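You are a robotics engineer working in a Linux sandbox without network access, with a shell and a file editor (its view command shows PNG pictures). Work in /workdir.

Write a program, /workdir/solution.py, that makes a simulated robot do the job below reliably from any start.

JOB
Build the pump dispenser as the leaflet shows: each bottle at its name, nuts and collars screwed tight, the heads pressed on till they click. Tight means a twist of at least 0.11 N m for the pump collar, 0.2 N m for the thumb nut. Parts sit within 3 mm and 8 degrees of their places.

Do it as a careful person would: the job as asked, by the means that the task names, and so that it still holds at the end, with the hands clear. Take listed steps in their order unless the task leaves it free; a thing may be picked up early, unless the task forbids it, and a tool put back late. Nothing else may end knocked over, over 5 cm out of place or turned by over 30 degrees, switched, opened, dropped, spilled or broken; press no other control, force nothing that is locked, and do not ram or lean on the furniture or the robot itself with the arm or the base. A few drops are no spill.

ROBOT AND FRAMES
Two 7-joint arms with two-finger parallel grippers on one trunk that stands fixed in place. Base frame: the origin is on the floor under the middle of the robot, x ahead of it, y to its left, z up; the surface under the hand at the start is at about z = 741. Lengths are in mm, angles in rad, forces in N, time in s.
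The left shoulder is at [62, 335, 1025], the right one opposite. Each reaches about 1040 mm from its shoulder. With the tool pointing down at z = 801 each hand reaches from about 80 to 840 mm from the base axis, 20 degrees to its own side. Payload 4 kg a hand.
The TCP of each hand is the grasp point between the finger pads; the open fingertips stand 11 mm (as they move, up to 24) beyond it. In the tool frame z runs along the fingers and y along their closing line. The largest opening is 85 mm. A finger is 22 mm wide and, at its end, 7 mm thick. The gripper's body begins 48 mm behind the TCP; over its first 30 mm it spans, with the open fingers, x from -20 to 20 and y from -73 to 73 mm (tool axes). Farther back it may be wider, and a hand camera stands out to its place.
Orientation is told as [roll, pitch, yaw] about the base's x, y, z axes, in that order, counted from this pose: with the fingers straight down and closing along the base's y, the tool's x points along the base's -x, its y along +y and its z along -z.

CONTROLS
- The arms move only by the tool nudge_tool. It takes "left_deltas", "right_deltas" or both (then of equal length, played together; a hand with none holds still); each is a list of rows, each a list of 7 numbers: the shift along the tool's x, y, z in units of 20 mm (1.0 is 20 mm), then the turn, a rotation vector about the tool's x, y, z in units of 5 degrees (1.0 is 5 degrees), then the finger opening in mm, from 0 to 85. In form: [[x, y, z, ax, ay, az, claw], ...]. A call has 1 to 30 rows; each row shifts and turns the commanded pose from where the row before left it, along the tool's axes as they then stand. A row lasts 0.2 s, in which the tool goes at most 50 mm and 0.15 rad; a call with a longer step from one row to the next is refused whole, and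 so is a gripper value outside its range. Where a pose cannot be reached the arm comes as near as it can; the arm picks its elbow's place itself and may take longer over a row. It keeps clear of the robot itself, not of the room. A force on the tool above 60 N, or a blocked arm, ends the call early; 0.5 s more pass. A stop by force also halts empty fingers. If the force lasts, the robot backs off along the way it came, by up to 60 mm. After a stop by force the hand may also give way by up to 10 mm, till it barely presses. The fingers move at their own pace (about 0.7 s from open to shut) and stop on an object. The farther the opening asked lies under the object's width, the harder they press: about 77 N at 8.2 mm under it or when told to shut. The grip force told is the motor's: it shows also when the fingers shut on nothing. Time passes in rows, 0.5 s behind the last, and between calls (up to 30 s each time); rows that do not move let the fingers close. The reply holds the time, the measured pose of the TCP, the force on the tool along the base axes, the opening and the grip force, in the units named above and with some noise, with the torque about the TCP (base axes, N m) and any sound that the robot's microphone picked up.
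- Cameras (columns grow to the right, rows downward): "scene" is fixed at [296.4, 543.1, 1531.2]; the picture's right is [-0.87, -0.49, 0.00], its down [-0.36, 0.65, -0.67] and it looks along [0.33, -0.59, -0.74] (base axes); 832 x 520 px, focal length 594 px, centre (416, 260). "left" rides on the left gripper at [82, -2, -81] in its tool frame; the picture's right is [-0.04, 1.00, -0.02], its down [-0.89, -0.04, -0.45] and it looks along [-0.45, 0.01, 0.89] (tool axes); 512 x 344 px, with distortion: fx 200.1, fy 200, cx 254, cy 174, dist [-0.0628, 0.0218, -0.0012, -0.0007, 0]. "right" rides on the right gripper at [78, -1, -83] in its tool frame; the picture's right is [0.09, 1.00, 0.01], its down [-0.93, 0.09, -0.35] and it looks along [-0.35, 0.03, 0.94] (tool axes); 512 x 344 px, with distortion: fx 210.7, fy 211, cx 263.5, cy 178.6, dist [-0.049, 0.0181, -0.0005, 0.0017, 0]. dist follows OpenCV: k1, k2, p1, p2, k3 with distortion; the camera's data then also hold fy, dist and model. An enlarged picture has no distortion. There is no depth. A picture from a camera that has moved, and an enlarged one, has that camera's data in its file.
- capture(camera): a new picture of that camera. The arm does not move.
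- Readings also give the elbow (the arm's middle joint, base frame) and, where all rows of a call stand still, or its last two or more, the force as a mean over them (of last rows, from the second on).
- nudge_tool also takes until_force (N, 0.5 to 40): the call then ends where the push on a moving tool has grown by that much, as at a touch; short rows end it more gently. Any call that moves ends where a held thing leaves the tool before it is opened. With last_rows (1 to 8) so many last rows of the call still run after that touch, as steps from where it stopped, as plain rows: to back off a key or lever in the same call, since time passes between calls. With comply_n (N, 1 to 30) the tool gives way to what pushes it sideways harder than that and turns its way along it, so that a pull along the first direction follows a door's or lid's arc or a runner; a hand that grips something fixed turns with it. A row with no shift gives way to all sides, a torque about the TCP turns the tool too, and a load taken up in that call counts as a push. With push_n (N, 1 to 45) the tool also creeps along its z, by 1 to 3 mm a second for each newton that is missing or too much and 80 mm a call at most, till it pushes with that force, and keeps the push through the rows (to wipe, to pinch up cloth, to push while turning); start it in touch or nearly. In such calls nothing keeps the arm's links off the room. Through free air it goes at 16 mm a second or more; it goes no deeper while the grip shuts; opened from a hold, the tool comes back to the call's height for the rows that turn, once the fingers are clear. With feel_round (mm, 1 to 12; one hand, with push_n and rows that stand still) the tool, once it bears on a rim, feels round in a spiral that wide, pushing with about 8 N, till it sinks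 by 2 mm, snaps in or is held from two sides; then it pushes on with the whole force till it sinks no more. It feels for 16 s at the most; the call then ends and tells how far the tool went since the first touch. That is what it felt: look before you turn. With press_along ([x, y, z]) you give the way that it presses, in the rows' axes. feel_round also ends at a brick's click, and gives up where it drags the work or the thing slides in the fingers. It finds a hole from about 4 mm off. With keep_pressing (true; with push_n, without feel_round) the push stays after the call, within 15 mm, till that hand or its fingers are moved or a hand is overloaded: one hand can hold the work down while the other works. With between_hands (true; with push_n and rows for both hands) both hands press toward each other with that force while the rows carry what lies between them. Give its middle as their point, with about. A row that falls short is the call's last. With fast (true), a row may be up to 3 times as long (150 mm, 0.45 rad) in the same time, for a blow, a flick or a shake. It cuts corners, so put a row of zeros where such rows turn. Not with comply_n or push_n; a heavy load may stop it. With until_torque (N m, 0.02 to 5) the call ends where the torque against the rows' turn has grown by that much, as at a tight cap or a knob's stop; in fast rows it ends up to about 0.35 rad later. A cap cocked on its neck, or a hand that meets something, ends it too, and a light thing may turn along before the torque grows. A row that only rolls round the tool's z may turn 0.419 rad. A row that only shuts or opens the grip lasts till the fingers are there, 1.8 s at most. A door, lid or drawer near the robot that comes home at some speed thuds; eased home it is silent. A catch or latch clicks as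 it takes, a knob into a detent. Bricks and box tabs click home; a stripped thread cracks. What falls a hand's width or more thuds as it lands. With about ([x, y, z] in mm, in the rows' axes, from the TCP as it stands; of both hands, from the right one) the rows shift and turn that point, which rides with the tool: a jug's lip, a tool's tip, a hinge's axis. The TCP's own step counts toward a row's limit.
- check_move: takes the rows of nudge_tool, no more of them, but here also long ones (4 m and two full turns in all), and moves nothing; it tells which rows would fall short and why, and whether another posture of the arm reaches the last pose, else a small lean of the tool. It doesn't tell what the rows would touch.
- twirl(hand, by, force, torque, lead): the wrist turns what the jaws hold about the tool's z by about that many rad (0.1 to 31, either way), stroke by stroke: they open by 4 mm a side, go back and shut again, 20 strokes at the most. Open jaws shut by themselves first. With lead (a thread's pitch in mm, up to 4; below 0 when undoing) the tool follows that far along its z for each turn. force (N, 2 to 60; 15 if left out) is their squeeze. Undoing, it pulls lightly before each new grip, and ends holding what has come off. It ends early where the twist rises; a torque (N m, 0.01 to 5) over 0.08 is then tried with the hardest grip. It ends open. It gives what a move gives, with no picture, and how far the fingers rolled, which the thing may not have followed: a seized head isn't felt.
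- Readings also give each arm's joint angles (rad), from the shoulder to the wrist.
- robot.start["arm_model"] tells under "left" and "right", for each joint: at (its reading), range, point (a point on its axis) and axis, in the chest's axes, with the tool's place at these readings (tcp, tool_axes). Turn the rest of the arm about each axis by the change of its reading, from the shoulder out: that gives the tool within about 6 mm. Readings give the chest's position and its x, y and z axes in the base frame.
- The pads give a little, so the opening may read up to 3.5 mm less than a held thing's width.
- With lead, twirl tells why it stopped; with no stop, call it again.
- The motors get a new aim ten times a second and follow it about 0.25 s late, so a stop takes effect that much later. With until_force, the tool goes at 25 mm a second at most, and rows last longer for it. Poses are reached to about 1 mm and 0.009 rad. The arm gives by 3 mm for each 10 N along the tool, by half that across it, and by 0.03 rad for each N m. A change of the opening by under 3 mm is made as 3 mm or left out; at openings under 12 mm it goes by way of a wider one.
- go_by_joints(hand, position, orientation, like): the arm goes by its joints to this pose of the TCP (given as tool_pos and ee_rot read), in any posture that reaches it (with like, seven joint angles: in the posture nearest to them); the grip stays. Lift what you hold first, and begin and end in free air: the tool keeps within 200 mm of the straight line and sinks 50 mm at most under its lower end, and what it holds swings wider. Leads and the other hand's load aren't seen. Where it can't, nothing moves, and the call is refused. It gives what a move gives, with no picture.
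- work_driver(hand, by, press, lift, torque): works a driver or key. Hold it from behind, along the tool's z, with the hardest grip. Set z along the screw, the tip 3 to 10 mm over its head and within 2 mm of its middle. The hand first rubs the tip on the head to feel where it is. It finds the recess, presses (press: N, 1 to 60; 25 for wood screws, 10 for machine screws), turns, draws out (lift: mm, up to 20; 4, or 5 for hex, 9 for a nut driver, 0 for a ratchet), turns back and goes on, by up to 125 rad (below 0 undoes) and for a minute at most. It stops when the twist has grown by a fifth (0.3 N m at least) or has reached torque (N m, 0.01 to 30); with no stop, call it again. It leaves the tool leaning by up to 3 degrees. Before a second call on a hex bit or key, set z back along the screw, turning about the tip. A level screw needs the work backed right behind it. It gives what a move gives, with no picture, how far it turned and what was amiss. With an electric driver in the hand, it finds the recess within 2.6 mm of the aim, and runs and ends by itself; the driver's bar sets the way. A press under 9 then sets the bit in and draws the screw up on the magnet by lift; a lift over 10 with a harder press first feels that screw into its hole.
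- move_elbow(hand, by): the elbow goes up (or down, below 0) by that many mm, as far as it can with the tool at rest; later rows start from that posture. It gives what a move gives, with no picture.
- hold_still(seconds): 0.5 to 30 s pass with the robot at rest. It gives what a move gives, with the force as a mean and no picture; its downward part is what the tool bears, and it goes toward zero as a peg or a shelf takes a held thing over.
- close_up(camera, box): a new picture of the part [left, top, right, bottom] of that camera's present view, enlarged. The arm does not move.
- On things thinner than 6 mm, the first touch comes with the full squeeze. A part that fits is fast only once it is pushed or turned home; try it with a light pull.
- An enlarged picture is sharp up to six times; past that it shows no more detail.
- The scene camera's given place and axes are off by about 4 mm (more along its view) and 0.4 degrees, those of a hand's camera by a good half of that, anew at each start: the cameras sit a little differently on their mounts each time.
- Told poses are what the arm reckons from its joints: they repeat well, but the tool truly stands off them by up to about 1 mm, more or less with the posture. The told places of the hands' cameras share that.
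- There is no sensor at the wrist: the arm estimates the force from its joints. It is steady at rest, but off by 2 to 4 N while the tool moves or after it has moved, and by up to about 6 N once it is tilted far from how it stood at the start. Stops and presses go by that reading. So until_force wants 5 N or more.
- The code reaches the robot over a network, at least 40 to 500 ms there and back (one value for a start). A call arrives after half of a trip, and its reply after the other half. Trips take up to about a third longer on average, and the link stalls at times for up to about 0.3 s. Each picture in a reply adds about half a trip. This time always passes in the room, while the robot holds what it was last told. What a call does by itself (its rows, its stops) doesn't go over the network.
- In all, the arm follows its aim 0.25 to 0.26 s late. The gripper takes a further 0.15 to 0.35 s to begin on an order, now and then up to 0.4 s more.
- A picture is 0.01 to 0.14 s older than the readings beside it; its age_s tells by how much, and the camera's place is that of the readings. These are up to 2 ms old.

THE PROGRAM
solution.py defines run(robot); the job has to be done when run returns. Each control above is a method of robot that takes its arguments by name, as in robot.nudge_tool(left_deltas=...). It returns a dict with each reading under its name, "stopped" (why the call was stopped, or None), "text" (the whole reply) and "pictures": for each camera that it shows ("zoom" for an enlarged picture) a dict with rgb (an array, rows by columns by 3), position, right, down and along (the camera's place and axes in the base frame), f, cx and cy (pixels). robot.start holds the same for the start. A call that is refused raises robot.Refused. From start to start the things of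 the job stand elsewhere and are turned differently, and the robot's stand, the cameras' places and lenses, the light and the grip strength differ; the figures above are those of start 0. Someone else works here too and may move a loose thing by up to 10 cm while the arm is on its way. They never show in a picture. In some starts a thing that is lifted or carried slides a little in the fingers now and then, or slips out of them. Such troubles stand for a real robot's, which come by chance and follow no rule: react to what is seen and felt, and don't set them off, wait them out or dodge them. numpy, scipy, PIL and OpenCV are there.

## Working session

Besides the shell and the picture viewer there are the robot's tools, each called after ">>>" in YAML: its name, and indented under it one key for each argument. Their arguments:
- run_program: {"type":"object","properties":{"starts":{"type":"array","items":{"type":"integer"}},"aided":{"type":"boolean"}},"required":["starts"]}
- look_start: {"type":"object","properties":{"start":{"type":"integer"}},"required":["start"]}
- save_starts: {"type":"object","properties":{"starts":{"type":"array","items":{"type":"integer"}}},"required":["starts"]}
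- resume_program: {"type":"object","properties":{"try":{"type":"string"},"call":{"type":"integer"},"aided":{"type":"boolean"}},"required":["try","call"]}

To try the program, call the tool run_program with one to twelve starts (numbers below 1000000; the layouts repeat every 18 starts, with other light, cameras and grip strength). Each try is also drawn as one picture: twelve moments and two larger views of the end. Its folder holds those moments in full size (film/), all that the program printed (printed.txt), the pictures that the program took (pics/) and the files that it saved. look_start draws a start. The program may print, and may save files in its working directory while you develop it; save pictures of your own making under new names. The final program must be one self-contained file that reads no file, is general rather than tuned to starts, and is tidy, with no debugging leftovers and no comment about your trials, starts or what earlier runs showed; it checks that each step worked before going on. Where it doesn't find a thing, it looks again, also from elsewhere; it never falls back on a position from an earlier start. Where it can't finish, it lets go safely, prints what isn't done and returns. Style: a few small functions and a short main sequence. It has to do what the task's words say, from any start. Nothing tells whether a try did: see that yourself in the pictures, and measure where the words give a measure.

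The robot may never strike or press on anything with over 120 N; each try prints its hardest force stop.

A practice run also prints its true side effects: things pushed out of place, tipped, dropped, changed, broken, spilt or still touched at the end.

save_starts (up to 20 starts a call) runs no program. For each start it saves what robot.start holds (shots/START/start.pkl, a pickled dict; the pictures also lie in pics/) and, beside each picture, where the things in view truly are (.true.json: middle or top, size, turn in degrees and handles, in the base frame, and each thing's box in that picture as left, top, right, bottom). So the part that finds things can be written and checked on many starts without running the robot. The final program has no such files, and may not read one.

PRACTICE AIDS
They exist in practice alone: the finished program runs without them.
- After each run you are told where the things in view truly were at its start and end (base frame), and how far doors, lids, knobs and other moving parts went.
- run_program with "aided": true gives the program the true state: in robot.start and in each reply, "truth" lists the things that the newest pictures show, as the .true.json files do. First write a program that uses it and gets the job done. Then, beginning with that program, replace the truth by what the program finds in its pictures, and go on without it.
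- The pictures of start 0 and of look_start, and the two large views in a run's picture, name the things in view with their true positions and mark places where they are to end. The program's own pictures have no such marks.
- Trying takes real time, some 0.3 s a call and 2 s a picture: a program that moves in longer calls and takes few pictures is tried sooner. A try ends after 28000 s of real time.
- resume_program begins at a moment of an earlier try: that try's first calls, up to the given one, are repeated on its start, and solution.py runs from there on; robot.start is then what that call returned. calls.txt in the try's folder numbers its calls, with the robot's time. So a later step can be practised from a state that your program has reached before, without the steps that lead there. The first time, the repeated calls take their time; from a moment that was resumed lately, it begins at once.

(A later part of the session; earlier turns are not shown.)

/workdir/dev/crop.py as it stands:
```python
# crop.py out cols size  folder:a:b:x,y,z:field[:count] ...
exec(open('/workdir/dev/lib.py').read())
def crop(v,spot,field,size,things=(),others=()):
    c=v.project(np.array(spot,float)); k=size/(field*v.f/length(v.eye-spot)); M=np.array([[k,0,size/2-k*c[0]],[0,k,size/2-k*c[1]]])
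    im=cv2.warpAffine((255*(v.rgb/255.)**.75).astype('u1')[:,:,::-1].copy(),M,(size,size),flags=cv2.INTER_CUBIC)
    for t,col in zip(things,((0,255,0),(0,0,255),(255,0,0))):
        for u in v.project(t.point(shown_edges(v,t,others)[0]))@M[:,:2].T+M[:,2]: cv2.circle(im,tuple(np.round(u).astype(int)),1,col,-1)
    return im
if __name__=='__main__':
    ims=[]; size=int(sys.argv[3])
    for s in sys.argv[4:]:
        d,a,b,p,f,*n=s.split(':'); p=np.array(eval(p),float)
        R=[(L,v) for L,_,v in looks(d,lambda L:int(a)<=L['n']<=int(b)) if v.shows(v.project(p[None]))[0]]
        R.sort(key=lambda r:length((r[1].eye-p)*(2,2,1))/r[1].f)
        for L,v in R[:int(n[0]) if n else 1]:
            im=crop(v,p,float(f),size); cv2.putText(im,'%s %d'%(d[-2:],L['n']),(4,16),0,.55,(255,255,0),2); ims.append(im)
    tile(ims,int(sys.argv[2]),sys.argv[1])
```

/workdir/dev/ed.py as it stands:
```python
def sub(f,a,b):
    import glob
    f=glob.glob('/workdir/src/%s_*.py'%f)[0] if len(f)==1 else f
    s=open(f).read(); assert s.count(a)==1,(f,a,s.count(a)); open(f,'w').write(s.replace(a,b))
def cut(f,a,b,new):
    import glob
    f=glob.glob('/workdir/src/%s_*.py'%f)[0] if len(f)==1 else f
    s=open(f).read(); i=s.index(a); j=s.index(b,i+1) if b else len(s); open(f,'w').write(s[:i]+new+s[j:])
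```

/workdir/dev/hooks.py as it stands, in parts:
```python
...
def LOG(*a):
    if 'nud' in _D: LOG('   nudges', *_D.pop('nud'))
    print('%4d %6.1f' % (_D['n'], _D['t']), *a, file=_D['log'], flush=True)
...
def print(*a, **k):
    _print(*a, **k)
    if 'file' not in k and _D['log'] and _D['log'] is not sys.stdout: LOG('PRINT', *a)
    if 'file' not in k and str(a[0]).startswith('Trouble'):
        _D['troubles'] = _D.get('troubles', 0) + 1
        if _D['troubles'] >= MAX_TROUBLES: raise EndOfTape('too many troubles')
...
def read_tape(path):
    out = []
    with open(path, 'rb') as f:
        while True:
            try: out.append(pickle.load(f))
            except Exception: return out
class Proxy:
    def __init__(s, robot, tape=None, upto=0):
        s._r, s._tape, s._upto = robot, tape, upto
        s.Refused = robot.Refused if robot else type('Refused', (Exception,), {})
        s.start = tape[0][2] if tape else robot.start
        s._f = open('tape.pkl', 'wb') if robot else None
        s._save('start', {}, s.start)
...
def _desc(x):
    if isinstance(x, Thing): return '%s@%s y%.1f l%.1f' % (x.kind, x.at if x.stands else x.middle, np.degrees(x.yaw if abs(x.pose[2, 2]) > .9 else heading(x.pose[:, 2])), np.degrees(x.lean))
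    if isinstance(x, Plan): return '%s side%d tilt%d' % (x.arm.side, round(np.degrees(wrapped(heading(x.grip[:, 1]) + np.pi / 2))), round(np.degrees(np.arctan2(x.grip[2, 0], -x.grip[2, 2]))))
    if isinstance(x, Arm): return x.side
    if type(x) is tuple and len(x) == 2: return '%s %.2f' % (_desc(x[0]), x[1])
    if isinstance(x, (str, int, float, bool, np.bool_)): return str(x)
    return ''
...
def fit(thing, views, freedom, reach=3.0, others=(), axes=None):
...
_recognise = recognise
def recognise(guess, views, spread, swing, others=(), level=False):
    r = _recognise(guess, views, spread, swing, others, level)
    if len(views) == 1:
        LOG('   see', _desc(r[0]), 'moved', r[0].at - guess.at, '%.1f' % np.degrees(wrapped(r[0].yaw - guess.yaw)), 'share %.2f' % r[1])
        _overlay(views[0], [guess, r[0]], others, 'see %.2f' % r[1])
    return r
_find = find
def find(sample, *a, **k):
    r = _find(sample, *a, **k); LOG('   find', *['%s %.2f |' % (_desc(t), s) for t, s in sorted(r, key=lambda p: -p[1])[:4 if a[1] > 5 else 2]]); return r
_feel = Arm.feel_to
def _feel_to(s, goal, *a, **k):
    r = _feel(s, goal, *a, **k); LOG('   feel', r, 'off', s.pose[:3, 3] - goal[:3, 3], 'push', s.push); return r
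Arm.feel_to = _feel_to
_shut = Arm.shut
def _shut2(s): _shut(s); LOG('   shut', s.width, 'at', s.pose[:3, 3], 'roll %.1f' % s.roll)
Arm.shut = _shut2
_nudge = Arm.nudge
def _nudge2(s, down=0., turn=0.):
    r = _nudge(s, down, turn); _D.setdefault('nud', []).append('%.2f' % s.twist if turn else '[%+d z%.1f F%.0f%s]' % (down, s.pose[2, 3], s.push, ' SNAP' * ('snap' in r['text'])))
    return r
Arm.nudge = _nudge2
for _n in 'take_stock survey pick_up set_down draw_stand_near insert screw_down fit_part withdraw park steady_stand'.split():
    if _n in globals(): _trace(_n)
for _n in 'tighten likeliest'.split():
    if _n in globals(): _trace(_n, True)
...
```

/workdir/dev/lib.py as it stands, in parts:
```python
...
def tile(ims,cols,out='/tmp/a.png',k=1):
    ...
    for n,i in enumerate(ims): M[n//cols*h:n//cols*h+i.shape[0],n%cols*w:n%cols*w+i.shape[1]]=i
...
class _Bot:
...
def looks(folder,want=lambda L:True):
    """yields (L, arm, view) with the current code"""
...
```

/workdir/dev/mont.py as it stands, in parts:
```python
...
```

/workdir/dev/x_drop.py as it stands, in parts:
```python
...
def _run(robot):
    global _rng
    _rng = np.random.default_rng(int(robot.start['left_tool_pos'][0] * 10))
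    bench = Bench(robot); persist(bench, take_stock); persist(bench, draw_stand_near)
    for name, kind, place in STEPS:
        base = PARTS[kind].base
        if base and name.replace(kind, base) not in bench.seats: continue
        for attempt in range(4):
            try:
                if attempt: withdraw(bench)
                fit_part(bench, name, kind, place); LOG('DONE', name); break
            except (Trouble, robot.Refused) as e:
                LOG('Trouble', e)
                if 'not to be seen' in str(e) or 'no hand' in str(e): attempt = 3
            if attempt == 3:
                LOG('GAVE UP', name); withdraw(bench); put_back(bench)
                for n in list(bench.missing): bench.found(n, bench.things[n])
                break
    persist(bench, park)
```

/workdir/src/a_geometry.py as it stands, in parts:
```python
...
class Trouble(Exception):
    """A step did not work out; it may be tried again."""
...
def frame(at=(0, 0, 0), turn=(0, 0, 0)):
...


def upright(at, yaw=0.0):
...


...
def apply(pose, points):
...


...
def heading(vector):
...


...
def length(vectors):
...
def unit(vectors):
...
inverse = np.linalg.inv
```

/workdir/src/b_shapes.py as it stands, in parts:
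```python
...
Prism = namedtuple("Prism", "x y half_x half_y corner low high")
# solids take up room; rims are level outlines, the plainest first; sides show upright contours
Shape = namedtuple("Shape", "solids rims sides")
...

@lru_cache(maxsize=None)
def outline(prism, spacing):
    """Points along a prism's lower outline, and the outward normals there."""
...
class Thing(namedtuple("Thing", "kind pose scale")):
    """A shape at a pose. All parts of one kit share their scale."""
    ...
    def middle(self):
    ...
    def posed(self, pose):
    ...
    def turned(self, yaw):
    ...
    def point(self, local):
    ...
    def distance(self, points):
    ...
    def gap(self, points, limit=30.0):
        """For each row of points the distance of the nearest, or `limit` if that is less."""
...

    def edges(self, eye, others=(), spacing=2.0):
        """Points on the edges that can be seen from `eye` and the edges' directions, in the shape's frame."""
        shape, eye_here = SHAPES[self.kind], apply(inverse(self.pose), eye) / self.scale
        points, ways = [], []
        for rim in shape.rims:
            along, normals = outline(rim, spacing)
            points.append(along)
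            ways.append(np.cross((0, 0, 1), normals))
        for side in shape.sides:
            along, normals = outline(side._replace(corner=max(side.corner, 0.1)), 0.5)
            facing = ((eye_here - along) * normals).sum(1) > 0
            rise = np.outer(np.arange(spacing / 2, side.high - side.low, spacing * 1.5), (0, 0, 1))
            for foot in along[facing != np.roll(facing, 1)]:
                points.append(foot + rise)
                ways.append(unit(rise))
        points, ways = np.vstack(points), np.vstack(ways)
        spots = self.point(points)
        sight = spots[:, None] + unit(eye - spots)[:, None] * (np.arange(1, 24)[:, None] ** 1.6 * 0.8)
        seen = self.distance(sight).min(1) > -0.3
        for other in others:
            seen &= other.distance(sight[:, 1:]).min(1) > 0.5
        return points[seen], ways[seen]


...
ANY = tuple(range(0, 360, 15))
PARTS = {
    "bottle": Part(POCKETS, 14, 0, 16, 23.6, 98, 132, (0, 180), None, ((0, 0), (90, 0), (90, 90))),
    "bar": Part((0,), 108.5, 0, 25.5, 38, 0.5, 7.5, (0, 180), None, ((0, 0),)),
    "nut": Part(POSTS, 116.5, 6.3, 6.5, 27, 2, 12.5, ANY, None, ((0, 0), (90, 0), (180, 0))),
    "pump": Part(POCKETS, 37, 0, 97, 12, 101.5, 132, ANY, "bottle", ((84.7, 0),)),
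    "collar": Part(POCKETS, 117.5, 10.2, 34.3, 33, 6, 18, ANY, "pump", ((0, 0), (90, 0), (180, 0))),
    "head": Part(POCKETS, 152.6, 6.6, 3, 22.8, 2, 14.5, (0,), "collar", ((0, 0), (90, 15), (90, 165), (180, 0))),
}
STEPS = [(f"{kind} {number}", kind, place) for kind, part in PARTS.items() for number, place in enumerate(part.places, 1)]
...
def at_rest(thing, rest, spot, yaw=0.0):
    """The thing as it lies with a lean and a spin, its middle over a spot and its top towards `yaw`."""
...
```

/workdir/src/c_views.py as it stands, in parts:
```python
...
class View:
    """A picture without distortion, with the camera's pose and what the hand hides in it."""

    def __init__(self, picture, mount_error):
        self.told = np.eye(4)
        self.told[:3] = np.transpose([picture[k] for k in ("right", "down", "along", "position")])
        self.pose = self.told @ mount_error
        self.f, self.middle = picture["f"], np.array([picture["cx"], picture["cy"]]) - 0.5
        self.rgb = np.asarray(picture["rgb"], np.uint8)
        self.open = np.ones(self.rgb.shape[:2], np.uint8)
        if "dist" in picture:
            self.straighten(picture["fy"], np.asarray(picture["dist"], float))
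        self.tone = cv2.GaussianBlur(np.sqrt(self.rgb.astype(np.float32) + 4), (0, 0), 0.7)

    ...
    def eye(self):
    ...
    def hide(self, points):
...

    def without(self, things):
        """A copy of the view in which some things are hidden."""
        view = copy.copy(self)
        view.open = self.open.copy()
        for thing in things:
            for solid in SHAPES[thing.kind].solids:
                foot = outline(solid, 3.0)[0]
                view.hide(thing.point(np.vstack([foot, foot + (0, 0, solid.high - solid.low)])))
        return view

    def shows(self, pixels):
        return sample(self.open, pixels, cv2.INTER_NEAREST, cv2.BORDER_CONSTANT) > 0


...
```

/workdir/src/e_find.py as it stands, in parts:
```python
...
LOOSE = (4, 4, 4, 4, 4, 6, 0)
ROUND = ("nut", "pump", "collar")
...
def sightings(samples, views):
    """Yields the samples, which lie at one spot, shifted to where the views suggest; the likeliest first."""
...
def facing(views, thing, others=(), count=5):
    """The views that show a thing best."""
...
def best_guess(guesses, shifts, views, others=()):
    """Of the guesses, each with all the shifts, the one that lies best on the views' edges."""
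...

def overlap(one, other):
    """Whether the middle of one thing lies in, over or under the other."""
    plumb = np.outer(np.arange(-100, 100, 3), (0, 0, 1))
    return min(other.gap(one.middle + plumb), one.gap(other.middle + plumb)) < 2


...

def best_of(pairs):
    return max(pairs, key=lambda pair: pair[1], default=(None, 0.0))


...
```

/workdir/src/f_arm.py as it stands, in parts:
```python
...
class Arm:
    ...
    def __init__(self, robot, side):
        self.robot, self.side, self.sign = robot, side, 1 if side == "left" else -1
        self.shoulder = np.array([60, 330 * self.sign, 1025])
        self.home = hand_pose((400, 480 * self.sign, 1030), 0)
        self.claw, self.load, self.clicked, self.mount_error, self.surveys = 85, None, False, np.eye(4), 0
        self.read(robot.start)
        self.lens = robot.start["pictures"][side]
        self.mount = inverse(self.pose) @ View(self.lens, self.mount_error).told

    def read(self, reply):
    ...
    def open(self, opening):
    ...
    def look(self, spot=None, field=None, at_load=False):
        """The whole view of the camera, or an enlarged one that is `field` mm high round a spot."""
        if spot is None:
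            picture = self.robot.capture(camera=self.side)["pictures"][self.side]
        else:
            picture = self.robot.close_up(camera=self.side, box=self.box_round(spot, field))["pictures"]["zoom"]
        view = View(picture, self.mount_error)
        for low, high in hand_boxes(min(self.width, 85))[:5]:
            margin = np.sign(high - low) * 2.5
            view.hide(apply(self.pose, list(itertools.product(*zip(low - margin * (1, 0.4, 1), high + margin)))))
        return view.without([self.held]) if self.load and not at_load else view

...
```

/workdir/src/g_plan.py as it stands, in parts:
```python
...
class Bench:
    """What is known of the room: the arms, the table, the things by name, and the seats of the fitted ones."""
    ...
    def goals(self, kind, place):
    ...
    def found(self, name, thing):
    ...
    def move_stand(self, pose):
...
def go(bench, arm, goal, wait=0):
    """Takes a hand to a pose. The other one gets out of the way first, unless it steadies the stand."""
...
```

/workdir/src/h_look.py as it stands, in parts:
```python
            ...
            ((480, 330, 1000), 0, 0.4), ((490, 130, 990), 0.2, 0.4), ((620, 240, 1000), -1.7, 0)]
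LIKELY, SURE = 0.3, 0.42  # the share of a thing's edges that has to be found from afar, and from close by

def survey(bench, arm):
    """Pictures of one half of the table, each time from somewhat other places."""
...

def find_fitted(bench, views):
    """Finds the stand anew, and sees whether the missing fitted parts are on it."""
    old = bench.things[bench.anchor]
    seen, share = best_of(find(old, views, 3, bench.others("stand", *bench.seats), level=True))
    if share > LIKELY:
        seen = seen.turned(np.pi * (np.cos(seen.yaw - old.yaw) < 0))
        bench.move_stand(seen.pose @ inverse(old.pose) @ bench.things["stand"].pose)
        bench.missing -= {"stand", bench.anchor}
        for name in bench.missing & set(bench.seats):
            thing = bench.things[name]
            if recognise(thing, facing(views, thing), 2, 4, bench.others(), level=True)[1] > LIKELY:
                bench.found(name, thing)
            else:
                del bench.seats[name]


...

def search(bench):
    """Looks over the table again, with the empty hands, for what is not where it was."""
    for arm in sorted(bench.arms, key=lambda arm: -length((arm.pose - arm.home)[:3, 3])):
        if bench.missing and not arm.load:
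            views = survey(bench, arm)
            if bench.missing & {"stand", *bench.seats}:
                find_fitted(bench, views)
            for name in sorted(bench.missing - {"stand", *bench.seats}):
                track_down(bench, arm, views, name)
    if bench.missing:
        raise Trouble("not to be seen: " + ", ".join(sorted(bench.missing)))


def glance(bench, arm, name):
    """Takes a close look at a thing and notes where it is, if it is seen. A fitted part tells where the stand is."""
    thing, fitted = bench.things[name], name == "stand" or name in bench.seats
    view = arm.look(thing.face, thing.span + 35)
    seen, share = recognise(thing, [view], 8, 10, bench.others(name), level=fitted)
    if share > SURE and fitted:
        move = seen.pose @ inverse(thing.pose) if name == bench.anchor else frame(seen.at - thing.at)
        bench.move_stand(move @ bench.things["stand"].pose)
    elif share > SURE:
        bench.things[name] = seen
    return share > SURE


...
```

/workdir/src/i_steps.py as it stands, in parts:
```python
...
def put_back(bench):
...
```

View /tmp/a.png

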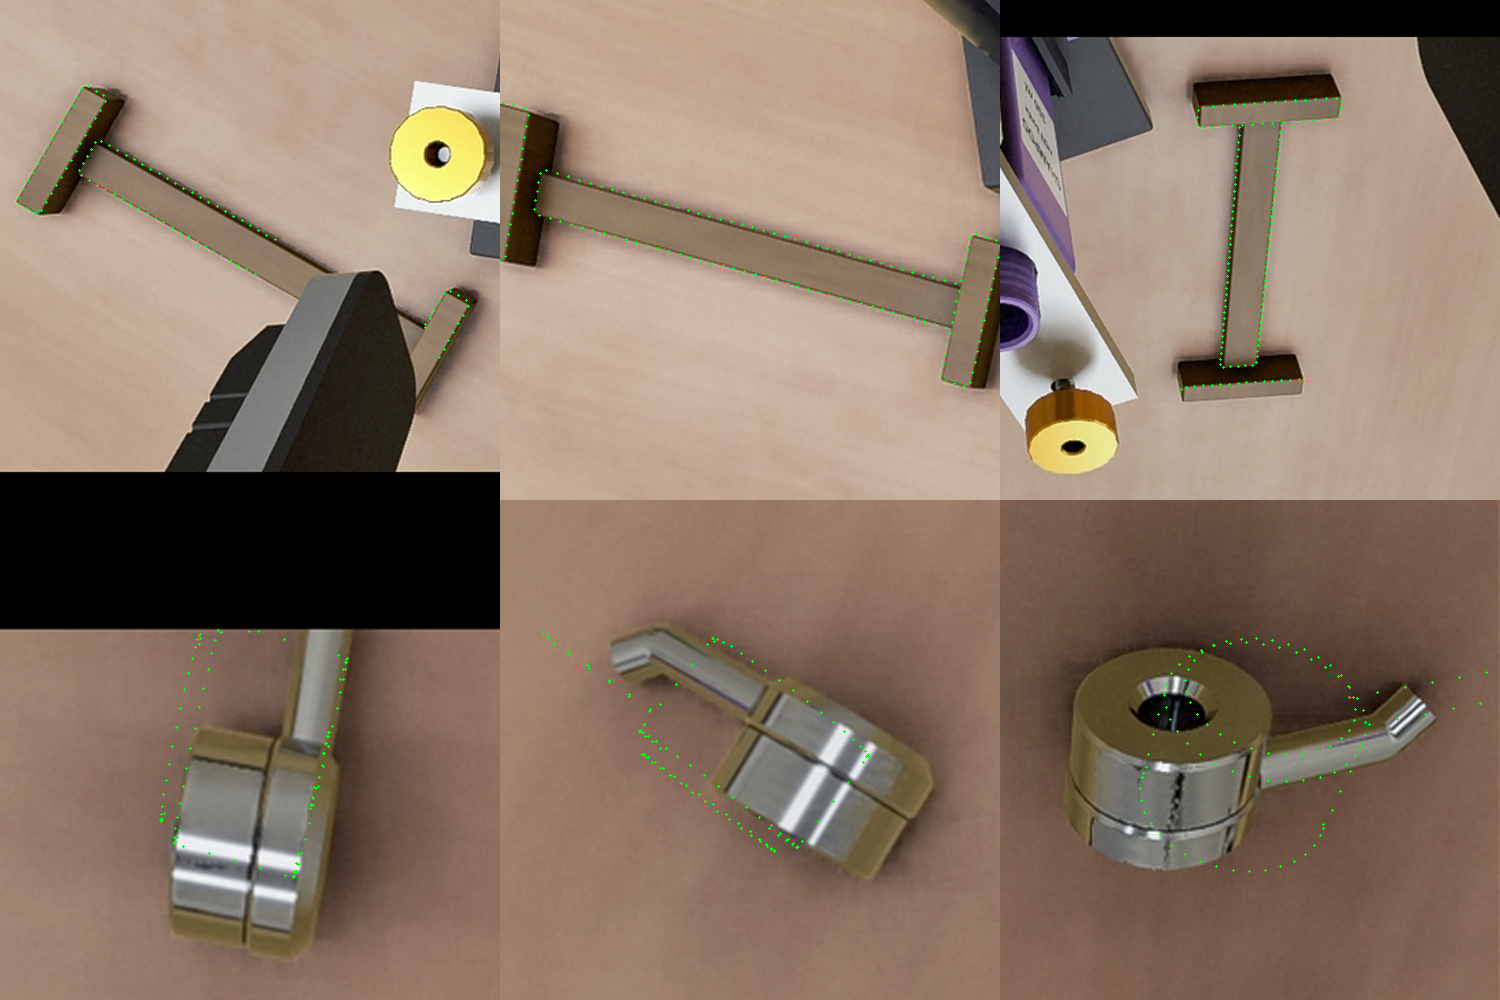

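```bash
cd /workdir && cp -r src /tmp/src_030 && python3 - <<'E'
exec(open('dev/ed.py').read())
cut('b','# solids take up room','@lru_cache(maxsize=None)\ndef outline','''# solids take up room; rims are level outlines, the plainest first; rods show contours
Shape = namedtuple("Shape", "solids rims rods")
Rod = namedtuple("Rod", "radius start end")


def disc(radius, low, high=None, x=0):
    return Prism(x, 0, radius, radius, radius, low, low if high is None else high)


def block(half_x, half_y, low, high=None, x=0, y=0, corner=0):
    return Prism(x, y, half_x, half_y, corner, low, low if high is None else high)


def post(radius, low, high, x=0, y=0):
    return Rod(radius, (x, y, low), (x, y, high))


POCKETS, POSTS = (-60, 0, 60), (-116, 116)
TAGS = [block(18.1, 5, 14, x=x, y=-34.2) for x in POCKETS]
COLUMNS = [(*piece, x) for x in POSTS for piece in ((6.5, 14, 108.5), (3, 108.5, 128.3))]
CRADLE = [block(5.2, 27, 0, 13, x=x) for x in (-84.5, 84.5)] + [block(79, 8, 0, 4.2)]
SHAPES = {
    "stand": Shape([block(135, 42.5, 0, 13), block(88.6, 24.6, 13, 28)] + [disc(*column) for column in COLUMNS],
                   TAGS + [block(135, 42.5, 13, corner=1)]
                   + [block(*size, x=x) for x in POCKETS for size in ((28.6, 24.6, 30), (23.6, 19.6, 28))]
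                   + [disc(radius, z, x=x) for x in POSTS for radius, z in ((6.5, 108.5), (2, 129.3))],
                   [post(*column) for column in COLUMNS]),
    "bottle": Shape([block(23, 19, 0, 93, corner=2.5), disc(11.7, 93, 119.2)],
                    [disc(8.7, 119.2), disc(11.7, 119.5)] + [block(22.7, 18.7, z, corner=2.5) for z in (93, 1)],
                    [post(2.5, 2, 91, x, y) for x in (-20.5, 20.5) for y in (-16.5, 16.5)] + [post(11.8, 95, 119)]),
    "bar": Shape([block(132, 19, 0, 8)],
                 [block(132, 19, z) for z in (8, 0)] + [disc(13, 8, x=x) for x in POCKETS]
                 + [disc(3.7, 8, x=x) for x in POSTS], []),
    "nut": Shape([disc(13.5, 4, 13.7), disc(7.8, 0, 4)],
                 [disc(13.1, 14), disc(3.75, 14), disc(13.4, 4), disc(7.8, 0), disc(4.2, 0)],
                 [post(13.5, 4, 13.5), post(7.8, 0, 4)]),
    "pump": Shape([disc(2.3, 0, 69), disc(8, 69, 96), disc(11.5, 96, 98.4), disc(6, 98, 118), disc(3.5, 118, 124.2)],
                  [disc(11.5, 98.4), disc(6, 118), disc(3.3, 124.4), disc(2.3, 0)],
                  [post(6, 99, 117.5), post(3.5, 118.5, 124), post(8, 69, 96), post(2.3, 0, 63)]),
    "collar": Shape([disc(16.5, 0, 20.6)], [disc(16.45, 20.6), disc(7.25, 21), disc(16.5, 0), disc(13, 0)],
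                    [post(16.5, 0, 20)]),
    "head": Shape([disc(11.4, 0, 14), disc(9.5, 14, 16), block(0.2, 12.5, 6, 13, y=-23)],
                  [disc(9.5, 16), disc(11.4, 14), disc(11.4, 8.7), disc(11.4, 0), disc(4.5, 0)],
                  [Rod(2.4, (0, -11.5, 11.5), (0, -30, 11.5)), Rod(2.4, (0, -30, 11.5), (0, -34.5, 7.5)),
                   post(11.4, 0, 14)]),
    "cradle": Shape(CRADLE, [piece._replace(low=piece.high) for piece in CRADLE], []),
    "rack": Shape([block(80, 19.5, 0, 109), block(80, 32, 0, 6)], [], []),
    "leaflet": Shape([block(200, 150, -200, 0, y=150)], [], []),
    "twirl": Shape([disc(35, 0, 45), disc(76, 45, 100), disc(112, 95, 500)], [], []),
}
SHAPES["pump top"] = SHAPES["pump"]._replace(rims=SHAPES["pump"].rims[:3], rods=SHAPES["pump"].rods[:2])
SHAPES["head top"] = SHAPES["head"]._replace(rims=SHAPES["head"].rims[:2], rods=SHAPES["head"].rods[:2])


''')
cut('b','    def edges(self','        points, ways = np.vstack(points)','''    def edges(self, eye, others=()):
        """Points on the edges that can be seen from `eye` and the edges' directions, in the shape's frame."""
        shape, eye_here = SHAPES[self.kind], apply(inverse(self.pose), eye) / self.scale
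        lines = [(points, np.cross((0, 0, 1), normals)) for rim in shape.rims for points, normals in [outline(rim, 2.0)]]
        lines += [contour(rod, eye_here, side) for rod in shape.rods for side in (1, -1)]
''')
sub('b','''        points, ways = np.vstack(points), np.vstack(ways)
''','''        points, ways = map(np.vstack, zip(*lines))
''')
sub('b','''@lru_cache(maxsize=None)
def skin(''','''def contour(rod, eye, side):
    """Points along one side of a rod as it is seen from `eye`, and the rod's direction at each."""
    axis, sight = np.subtract(rod.end, rod.start), eye - rod.start
    count, way = int(length(axis) / 2.5) + 1, unit(axis)
    across = np.cross(way, sight)
    near = min(rod.radius / (length(across) + 1e-9), 1)
    offset = rod.radius * (near * np.cross(unit(across), way) + side * np.sqrt(1 - near ** 2) * unit(across))
    count *= near < 1
    return rod.start + offset + np.outer((np.arange(count) + 0.5) / count, axis), np.tile(way, (count, 1))


@lru_cache(maxsize=None)
def skin(''')
cut('c','    def without(','    def shows(','''    def without(self, things, level=0.0):
        """A copy of the view in which some things are hidden, as far as they rise above a level."""
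        view = copy.copy(self)
        view.open = self.open.copy()
        for thing in things:
            for solid in SHAPES[thing.kind].solids:
                foot = outline(solid, 3.0)[0]
                corners = thing.point(np.vstack([foot, foot + (0, 0, solid.high - solid.low)]))
                if corners[:, 2].max() > level + 2:
                    view.hide(np.maximum(corners, (-np.inf, -np.inf, level)))
        return view

''')
cut('e','def recognise(','def overlap(','''def recognise(guess, views, spread, swing, others=(), level=False):
    """The thing within `spread` mm and `swing` degrees of the guess, and the share of its edges that were found."""
    leans = abs(guess.pose[2, 2]) < 0.999
    turns, may_slope = leans or guess.kind not in ROUND, (leans or guess.span > 80) and not level
    step = 200 / guess.span
    yaws = np.radians(step * np.arange(-int(swing / step), swing / step)) if turns else [0]
    shifts = np.mgrid[-spread:spread + 1:2, -spread:spread + 1:2, 0:1].reshape(3, -1).T
    thing = best_guess([guess.turned(yaw) for yaw in yaws], shifts, views, others)
    return fit(thing, views, LOOSE if may_slope else (4, 4, 0, 0, 0, 6 * turns, 0), 2.5, others)


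def with_lean(thing, share, views, others):
    """The thing and its share of edges, tipped a little if it fits clearly better that way."""
    pivot = frame(thing.face)
    guesses = [thing.posed(pivot @ frame(turn=upright((0, 0, 0), way)[:3, 0] * 0.17) @ inverse(pivot) @ thing.pose)
               for way in np.radians(ANY[::3])]
    shifts = np.mgrid[-4:5:2, -4:5:2, -6:10:3].reshape(3, -1).T
    tipped = fit(best_guess([thing, *guesses], shifts, views, others), views, LOOSE, 3, others)
    return tipped if tipped[1] > share + 0.08 else (thing, share)


''')
cut('e','def find(sample','def best_of(','''def find(sample, views, count, taken, level=False, hidden=()):
    """The `count` likeliest things that lie as the sample does, away from those `taken`: pairs of thing and share.

    The edges of the `hidden` things are not taken as signs of one.
    """
    on_end, step = abs(sample.pose[2, 2]) > 0.9, 400 / sample.span
    full = {"head": 360, "stand": 360, "bar": 180, "cradle": 180}.get(sample.kind.split()[0], 1) if on_end else 360
    foot = sample.point(skin(sample.kind))[:, 2].min()
    guesses = sightings([sample.turned(yaw) for yaw in np.radians(np.arange(0, full, step))],
                        [view.without(hidden, foot) for view in views])
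    others = [*taken, *hidden]
    guesses = (guess for guess in guesses
               if not any(overlap(guess, thing) for thing in taken) and len(facing(views, guess, others)) > 1)
    spread, swing = (2, 180 if sample.span < 80 else 4) if on_end else (14, step)
    return [recognise(guess, facing(views, guess, others), spread, swing, others, level)
            for guess in itertools.islice(guesses, count)]


''')
sub('f','''        view = View(picture, self.mount_error)
        for low''','''        view = View(picture, self.mount_error, self)
        for low''')
sub('f','View(self.lens, self.mount_error).told','View(self.lens, self.mount_error, self).told')
sub('c','''    def __init__(self, picture, mount_error):
        self.told = np.eye(4)
''','''    def __init__(self, picture, mount_error, arm):
        self.told, self.arm = np.eye(4), arm
''')
for a,b in (('View(picture, self.mount_error, self)','View(picture, self)'),('View(self.lens, self.mount_error, self)','View(self.lens, self)')): sub('f',a,b)
sub('c','picture, mount_error, arm','picture, arm'); sub('c','self.told @ mount_error','self.told @ arm.mount_error')
cut('h','def find_fitted(','def glance(','''def find_anchor(bench, views):
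    old = bench.things[bench.anchor]
    seen, share = best_of(find(old, views, 3, bench.others("stand", *bench.seats), level=True))
    if share > LIKELY:
        seen = seen.turned(np.pi * (np.cos(seen.yaw - old.yaw) < 0))
        bench.move_stand(seen.pose @ inverse(old.pose) @ bench.things["stand"].pose)
        bench.missing -= {"stand", bench.anchor}


def call_roll(bench, views):
    """Sees which of the loose parts, and of the fitted ones that were missed, are where they should be."""
    for name, _, _ in STEPS:
        thing, others = bench.things[name], bench.others(name)
        if (name in bench.missing) == (name in bench.seats) and name != bench.in_hand and facing(views, thing, others):
            if recognise(thing, facing(views, thing, others), 2, 4, others, level=True)[1] > LIKELY:
                bench.missing.discard(name)
            else:
                bench.missing.add(name)
                bench.seats.pop(name, None)


def suspects(bench, views, name):
    """What looks like a missing part, where it was, in a free place, or fallen: pairs of thing and share, best first."""
    thing, others, part = bench.things[name], bench.others(), PARTS[bench.things[name].kind]
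    guesses = [thing] + [thing.posed(bench.goals(thing.kind, place)[0]) for place in part.places]
    seen = [recognise(guess, facing(views, guess, others), 8, 30, others) for guess in guesses
            if not any(overlap(guess, other) for other in others if other.kind == thing.kind)]
    for rest, level in itertools.product(part.rests, LEVELS):
        sample = at_rest(thing, rest, (0, 0, bench.table + level * bench.scale))
        seen += find(sample, views, 2 if level else 4, [bench.things["leaflet"]], hidden=bench.others("leaflet"))
    return sorted(seen, key=lambda pair: (0.2 - pair[1]) * len(pair[0].edges(pair[0].middle + (0, 0, 300), others)[0]))


def track_down(bench, views, name):
    """Takes enlarged pictures, from three sides, of what looks like a missing part, and settles on the best."""
    tried, seen = [], []
    for suspect, share in suspects(bench, views, name):
        if share > 0.2 and len(tried) < 3 and best_of(seen)[1] < 0.55 and not any(overlap(suspect, old) for old in tried):
            closer = []
            for view in sorted(facing(views, suspect, bench.others(), 3), key=lambda view: view.arm.sign):
                go(bench, view.arm, view.told @ inverse(view.arm.mount), wait=5)
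                closer.append(view.arm.look(suspect.face, suspect.span + 70))
            tried.append(suspect)
            seen += [with_lean(*pair, closer, bench.others()) for pair in suspects(bench, closer, name)[:1]]
    if best_of(seen)[1] > SURE:
        bench.found(name, best_of(seen)[0])


def search(bench, wanted):
    """Looks over the table again, with the empty hands, if one of the wanted things is not where it was."""
    if bench.missing & wanted:
        views = [view for arm in bench.arms if not arm.load for view in survey(bench, arm)]
        find_anchor(bench, views)
        bench.things.pop("cradle", None)
        cradle, share = best_of(find(Thing("cradle", upright((0, 0, bench.table)), bench.scale), views, 2, [], True,
                                     bench.others()))
        if share > SURE:
            bench.found("cradle", cradle)
        if bench.anchor not in bench.missing:
            call_roll(bench, views)
            for name in sorted(bench.missing - set(bench.seats), key=lambda name: name not in wanted):
                track_down(bench, views, name)
    if bench.missing & wanted:
        raise Trouble("not to be seen: " + ", ".join(sorted(bench.missing)))


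''')
sub('h','LIKELY, SURE =','LEVELS = (0, 14, 30, 116.5, 133.5)  # where a part can land: the table, the base, the pockets, the bar and the necks\nLIKELY, SURE =')
sub('i','''    put_back(bench)
    search(bench)
''','''    put_back(bench)
    search(bench, set(bench.things))
''')
sub('i','''    search(bench)
    if name not''','''    search(bench, {name, "stand", *bench.seats})
    if name not''')
sub('/workdir/dev/hooks.py',"'tighten likeliest'","'tighten with_lean'")
sub('/workdir/dev/hooks.py',"park steady_stand'","park steady_stand track_down'")
sub('/workdir/dev/hooks.py',"LOG('   find', *['%s %.2f |' % (_desc(t), s) for t, s in sorted(r, key=lambda p: -p[1])[:4 if a[1] > 5 else 2]]); return r","\n    if 'hidden' not in k: LOG('   find', *['%s %.2f |' % (_desc(t), s) for t, s in sorted(r, key=lambda p: -p[1])[:4 if a[1] > 5 else 1]])\n    return r\n_suspects = suspects\ndef suspects(*a):\n    t0 = time.time(); r = _suspects(*a); LOG('   suspects %.0fs' % (time.time() - t0), *['%s %.2f |' % (_desc(t), s) for t, s in r[:3]]); return r")
E
cat > dev/l1.py <<'E'
# l1.py folder:a:b:name[:zoom] ...   runs the search's picture part on recorded survey views
__name__='x'; exec(open('/workdir/dev/crop.py').read())
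def desc(t): return '%s %s l%.0f h%.0f'%(t.kind,t.middle.round(0),np.degrees(t.lean),np.degrees(heading(t.pose[:,2])))
ims=[]
for spec in sys.argv[2:]:
    d,a,b,name,*zoom=spec.split(':'); a,b=int(a),int(b)
    R=list(looks(d,lambda L:a<=L['n']<=b and bool(L['args'])==bool(zoom))); views=[v for L,_,v in R]; L=R[0][0]
    tape=read_tape(f'/workdir/runs/{d}/tape.pkl'); bench=Bench(_Bot(tape)); bench.things=L['things']; bench.table=L['table']; bench.seats=L['seats']; bench.missing={name}; bench.scale=bench.things['stand'].scale
    t0=time.time(); print('==',spec,len(views))
    if not zoom:
        old=bench.things['stand'].at; find_anchor(bench,views); bench.things.pop('cradle',None)
        c,s=best_of(find(Thing("cradle", upright((0, 0, bench.table)), bench.scale), views, 2, [], True,bench.others()))
        if s>SURE: bench.found('cradle',c)
        call_roll(bench,views); print('stand moved',bench.things['stand'].at-old,'cradle %.2f'%s,bench.missing,'%.0fs'%(time.time()-t0))
    r=suspects(bench,views,name); print(*[desc(t)+' %.2f |'%s for t,s in r[:4]],'%.0fs'%(time.time()-t0))
    vs=facing(views,r[0][0],bench.others(),3); t,s=with_lean(*r[0],vs,bench.others()); print('  ->',desc(t),'%.2f'%s,flush=True)
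    ims+=[crop(v,t.face,t.span+40,380,[t],bench.others()) for v in vs[:1+bool(zoom)]]
tile(ims,4,sys.argv[1])
E
(python3 dev/l1.py /tmp/a.png "030_start5:214:262:bottle 3" "030_start5:488:543:nut 2" "030_start5:674:729:pump 1" "030_start5:763:818:pump 2" > /tmp/o1 2>&1 & python3 dev/l1.py /tmp/b.png "030_start7:418:471:pump 1" "030_start7:590:643:pump 3" "031_start7:74:83:head 1:z" > /tmp/o2 2>&1; wait); cat /tmp/o1 /tmp/o2; python3 dev/mont.py /tmp/c.png 1 1 /tmp/a.png /tmp/b.png
```

```text
== 030_start5:214:262:bottle 3 18
stand moved [ 0.1 -0.3  0. ] cradle 0.15 {'bottle 3'} 14s
bottle [736. 556. 883.] l90 h-7 0.38 | bottle [887. 609. 751.] l91 h82 0.37 | bottle [881. 600. 763.] l90 h83 0.34 | bottle [887. 624. 754.] l85 h86 0.36 | 94s
  -> bottle [736. 555. 884.] l90 h-7 0.48
== 030_start5:488:543:nut 2 18
stand moved [0.1 0.8 0. ] cradle 0.63 {'bottle 3', 'nut 2', 'head 3'} 10s
nut [ 627. -439.  738.] l0 h0 0.77 | nut [ 699. -141.  782.] l94 h12 0.40 | nut [709. -62. 756.] l88 h4 0.38 | nut [ 717. -131.  760.] l84 h7 0.40 | 26s
  -> nut [ 627. -439.  738.] l0 h0 0.77
== 030_start5:674:729:pump 1 18
stand moved [0.1 1.1 0. ] cradle 0.63 {'bottle 3', 'pump 1', 'head 3'} 9s
pump [ 854. -295.  748.] l88 h-95 0.45 | pump [631. -11. 860.] l84 h100 0.28 | pump [356. 133. 860.] l89 h-85 0.29 | pump [889. -12. 735.] l89 h88 0.27 | 26s
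  -> pump [ 854. -295.  748.] l88 h-95 0.45
== 030_start5:763:818:pump 2 18
stand moved [0.2 0.8 0. ] cradle 0.60 {'pump 2', 'bottle 3', 'head 1', 'pump 1', 'head 3'} 10s
pump [ 534. -225.  740.] l85 h-88 0.64 | pump [ 534. -225.  740.] l85 h-88 0.64 | pump [ 534. -225.  740.] l85 h-88 0.63 | pump [ 535. -224.  742.] l88 h-89 0.58 | 26s
  -> pump [ 534. -225.  740.] l85 h-88 0.64
== 030_start7:418:471:pump 1 18
stand moved [1.  0.5 0. ] cradle 0.78 {'pump 1'} 8s
pump [ 611. -175.  744.] l84 h128 0.68 | pump [ 860. -195.  770.] l92 h-83 0.39 | pump [ 966. -318.  855.] l84 h88 0.45 | pump [865. 110. 744.] l84 h88 0.38 | 23s
  -> pump [ 611. -175.  744.] l84 h128 0.68
== 030_start7:590:643:pump 3 18
stand moved [0.9 0.8 0. ] cradle 0.68 {'pump 3', 'pump 2', 'collar 2', 'pump 1'} 7s
pump [ 594. -194.  744.] l85 h165 0.55 | pump [ 601. -184.  744.] l85 h131 0.48 | pump [ 644. -108.  757.] l86 h-84 0.36 | pump [ 716. -103.  772.] l87 h-77 0.32 | 22s
  -> pump [ 594. -194.  744.] l85 h165 0.55
== 031_start7:74:83:head 1:z 4
head [482. -63. 743.] l0 h0 0.37 | head [492. -66. 757.] l90 h-108 0.30 | head [482. -66. 743.] l180 h68 0.32 | head [482. -61. 745.] l87 h167 0.28 | 60s
  -> head [482. -63. 743.] l0 h0 0.37
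```

```bash
cd /workdir && cat > /tmp/x.py <<'E'
__name__='x'; exec(open('/workdir/dev/crop.py').read())
def desc(t): return '%s %s l%.0f h%.0f'%(t.kind,t.middle.round(1),np.degrees(t.lean),np.degrees(heading(t.pose[:,2])))
R={L['n']:(L,v) for L,_,v in looks('031_start7',lambda L:L['n'] in(74,76,83))}; vs=[v for L,v in R.values()]; L=R[74][0]; k=L['things']['stand'].scale; tb=L['table']
best=best_of([recognise(at_rest(Thing('head',np.eye(4),k),rest,(482,-62,tb),y),vs,10,30) for rest in((90,15),(90,165)) for y in (-1.8,1.3)])
print(desc(best[0]),best[1],best[0].pose[:3,:3].round(2).tolist()); best=with_lean(*best,vs,()); print(desc(best[0]),best[1])
ims=[crop(v,best[0].middle,70,500,[best[0]]) for v in vs]
R=list(looks('030_start5',lambda L:214<=L['n']<=262 and not L['args'])); views=[v for L,_,v in R]; L=R[0][0]; k=L['things']['stand'].scale
o=[t for n,t in L['things'].items() if n!='bottle 3']
for t,s in find(Thing('bottle',upright((0,0,L['table']+14*k)),k),views,2,[],hidden=o):
    vs=facing(views,t,o); t0=time.time(); t2,s2=with_lean(t,s,vs,o); print(desc(t),s,desc(t2),s2,time.time()-t0)
    if len(ims)<6: ims+=[crop(v,t.face,150,500,[t2,t],o) for v in vs[:3]]
tile(ims,3)
E
python3 /tmp/x.py
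```

```text
head [482.4 -63.9 745.9] l84 h-105 0.5902439024390244 [[0.27, -0.93, -0.25], [0.02, 0.27, -0.96], [0.96, 0.25, 0.1]]
head [482.4 -63.9 745.9] l84 h-105 0.5902439024390244
bottle [ 658.  -387.5  806. ] l0 h0 0.1640625 bottle [ 658.  -387.5  806. ] l0 h0 0.1640625 0.5268139839172363
bottle [ 676.9 -159.7  806. ] l0 h0 0.2214828897338403 bottle [ 676.6 -159.   810.3] l1 h156 0.3708791208791209 0.8364732265472412
```

View /tmp/a.png

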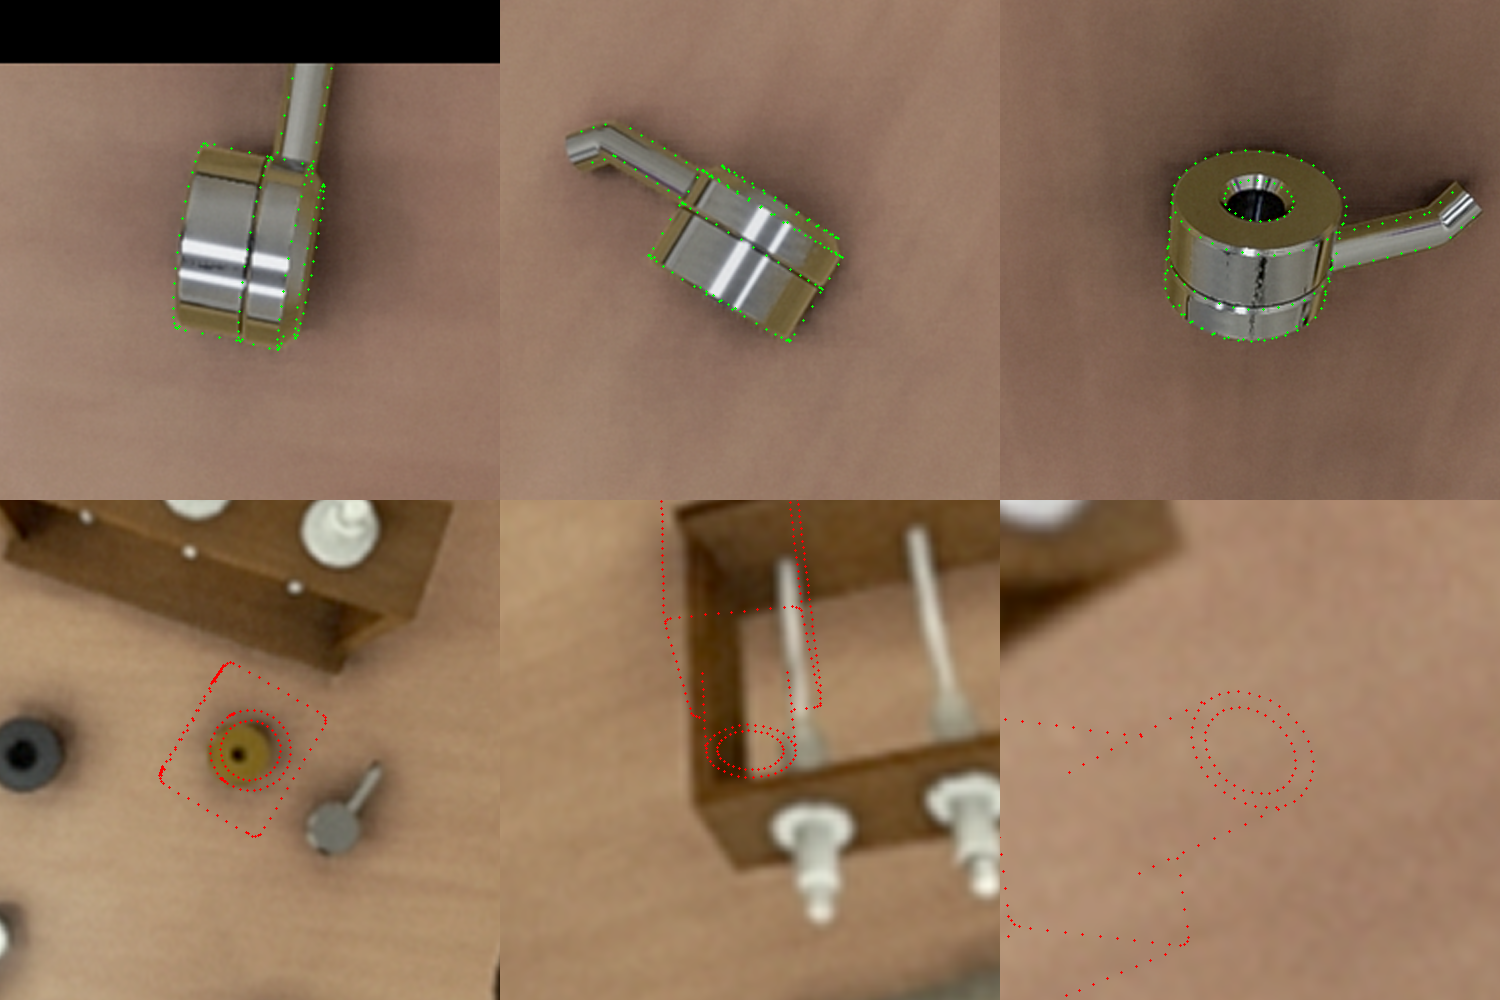

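```bash
cd /workdir && python3 - <<'E'
exec(open('dev/ed.py').read())
sub('b','((0, 0), (90, 15), (90, 165), (180, 0))','((0, 0), (87, 15), (87, 165), (180, 0))')
sub('b','''            seen &= other.distance(sight[:, 1:]).min(1) > 0.5''','''            seen &= other.gap(sight[:, 1:], 1) > 0.5''')
cut('e','def recognise(','def overlap(','''def recognise(guess, views, spread, swing, others=(), level=False):
    """The thing within `spread` mm and `swing` degrees of the guess, and the share of its edges that were found."""
    sights = np.vstack([guess.at] + [np.linspace(guess.at, view.eye, 30) for view in views])
    others = [other for other in others if other.gap(sights, 200) < guess.span / 2 + 40]
    leans = abs(guess.pose[2, 2]) < 0.999
    turns, may_slope = leans or guess.kind not in ROUND, (leans or guess.span > 80) and not level
    step = 200 / guess.span
    yaws = np.radians(step * np.arange(-int(swing / step), swing / step)) if turns else [0]
    shifts = np.mgrid[-spread:spread + 1:2, -spread:spread + 1:2, 0:1].reshape(3, -1).T
    thing = best_guess([guess.turned(yaw) for yaw in yaws], shifts, views, others)
    return fit(thing, views, LOOSE if may_slope else (4, 4, 0, 0, 0, 6 * turns, 0), 2.5, others)


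def with_lean(thing, share, views, others):
    """The thing and its share of edges, tipped a little if it fits clearly better that way."""
    pivot, shifts = frame(thing.face), np.mgrid[-4:5:2, -4:5:2, -6:10:3].reshape(3, -1).T
    guesses = [thing.posed(pivot @ frame(turn=0.17 * unit(np.array([x, y, 0]))) @ inverse(pivot) @ thing.pose)
               for x in (-1, 0, 1) for y in (-1, 0, 1)]
    tipped = best_of(recognise(best_guess([guess], shifts, views), views, 2, 12, others) for guess in guesses)
    return tipped if tipped[1] > share + 0.08 else (thing, share)


''')
cut('e','def find(sample','def best_of(','''def clear_of(things):
    return lambda guess: not any(overlap(guess, thing) for thing in things)


def find(sample, views, count, others, possible=None, level=False):
    """The `count` likeliest things that lie as the sample does: pairs of thing and share.

    They lie clear of the `others`, or else wherever it is `possible`; then the others' edges are no sign of them.
    """
    on_end, step = abs(sample.pose[2, 2]) > 0.9, 400 / sample.span
    full = {"head": 360, "stand": 360, "bar": 180, "cradle": 180}.get(sample.kind.split()[0], 1) if on_end else 360
    foot = sample.point(skin(sample.kind))[:, 2].min()
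    guesses = sightings([sample.turned(yaw) for yaw in np.radians(np.arange(0, full, step))],
                        [view.without(others if possible else [], foot) for view in views])
    guesses = (guess for guess in filter(possible or clear_of(others), guesses) if len(facing(views, guess, others)) > 1)
    return [recognise(guess, facing(views, guess, others), 2 if on_end else 14, 180 if sample.span < 80 else 4, others, level)
            for guess in itertools.islice(guesses, count)]


''')
cut('h','def suspects(','def track_down(','''def suspects(bench, views, name):
    """What looks like a missing part, where it was, in a free place, or fallen: pairs of thing and share, best first."""
    thing, stand, others = bench.things[name], bench.things["stand"], bench.others()
    guesses = [thing] + [thing.posed(bench.goals(thing.kind, place)[0]) for place in PARTS[thing.kind].places]
    seen = [recognise(guess, facing(views, guess, others), 8, 30, others)
            for guess in filter(clear_of([other for other in others if other.kind == thing.kind]), guesses)]
    for rest, level in itertools.product(PARTS[thing.kind].rests, LEVELS):
        seen += find(at_rest(thing, rest, (0, 0, bench.table + level * bench.scale)), views, 1 if level else 4, others,
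                     lambda guess: not level or stand.gap(np.array([(*guess.middle[:2], bench.table)])) < 25)

    def promise(pair):
        far = min(length(pair[0].middle - place) for place in (thing.middle, stand.middle))
        return (pair[1] - 0.15) * len(pair[0].edges(pair[0].middle + (0, 0, 300), others)[0]) / (1 + (far / 300) ** 4)

    return sorted(seen, key=promise, reverse=True)


''')
sub('h','''views, 2, [], True,
                                     bench.others()))''','''views, 2,
                                     bench.others(), clear_of([]), level=True))''')
sub('/workdir/dev/l1.py','2, [], True,bench.others()','2, bench.others(), clear_of([]), level=True')
sub('/workdir/dev/hooks.py',"if 'hidden' not in k:","if len(a) < 4 or k:")
E
(python3 dev/l1.py /tmp/a.png "030_start5:214:262:bottle 3" "030_start5:488:543:head 3" "030_start5:674:729:pump 1"  > /tmp/o1 2>&1 & python3 dev/l1.py /tmp/b.png "029_start1:137:155:nut 1" "030_start7:590:643:pump 3" "031_start7:74:83:head 1:z" > /tmp/o2 2>&1; wait); cat /tmp/o1 /tmp/o2; python3 dev/mont.py /tmp/c.png 1 1 /tmp/a.png /tmp/b.png
```

```text
== 030_start5:214:262:bottle 3 18
stand moved [ 0.1 -0.3  0. ] cradle 0.15 {'bottle 3'} 11s
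bottle [ 663. -175.  779.] l88 h-90 0.26 | bottle [649. -47. 870.] l93 h94 0.27 | bottle [ 668. -155.  806.] l0 h0 0.28 | bottle [ 619. -130.  779.] l93 h95 0.27 | 58s
  -> bottle [ 661. -172.  781.] l86 h-89 0.39
== 030_start5:488:543:head 3 18
stand moved [0.1 0.8 0. ] cradle 0.63 {'bottle 3', 'head 3', 'nut 2'} 7s
head [ 557. -515.  739.] l0 h0 0.49 | head [ 627. -441.  739.] l0 h0 0.42 | head [ 557. -513.  739.] l180 h51 0.44 | head [711. -72. 764.] l85 h3 0.39 | 59s
  -> head [ 557. -515.  739.] l0 h0 0.49
== 030_start5:674:729:pump 1 18
stand moved [0.1 1.1 0. ] cradle 0.63 {'bottle 3', 'pump 1', 'head 3'} 7s
pump [631. -11. 860.] l84 h100 0.28 | pump [698.  -2. 751.] l82 h98 0.26 | pump [621. -18. 879.] l88 h98 0.22 | pump [ 693. -179.  772.] l84 h-90 0.23 | 20s
  -> pump [631. -11. 860.] l84 h100 0.28
== 029_start1:137:155:nut 1 9
stand moved [ 0.6 -1.7  0. ] cradle 0.48 {'nut 1'} 5s
nut [690.  43. 876.] l91 h177 0.41 | nut [675. -93. 783.] l86 h-160 0.47 | nut [742. 125. 750.] l180 h0 0.57 | nut [707.  27. 763.] l98 h-159 0.40 | 16s
  -> nut [690.  43. 876.] l91 h177 0.41
== 030_start7:590:643:pump 3 18
stand moved [0.9 0.8 0. ] cradle 0.68 {'pump 1', 'collar 2', 'pump 2', 'pump 3'} 7s
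pump [ 594. -194.  744.] l85 h165 0.55 | pump [ 601. -184.  744.] l85 h131 0.48 | pump [ 716. -103.  772.] l87 h-77 0.32 | pump [713. -98. 756.] l85 h-82 0.30 | 22s
  -> pump [ 594. -194.  744.] l85 h165 0.55
== 031_start7:74:83:head 1:z 4
head [482. -64. 746.] l85 h-104 0.60 | head [482. -64. 746.] l85 h-104 0.50 | head [493. -66. 747.] l88 h-106 0.36 | head [482. -63. 743.] l0 h0 0.37 | 26s
  -> head [482. -64. 746.] l85 h-104 0.60
```

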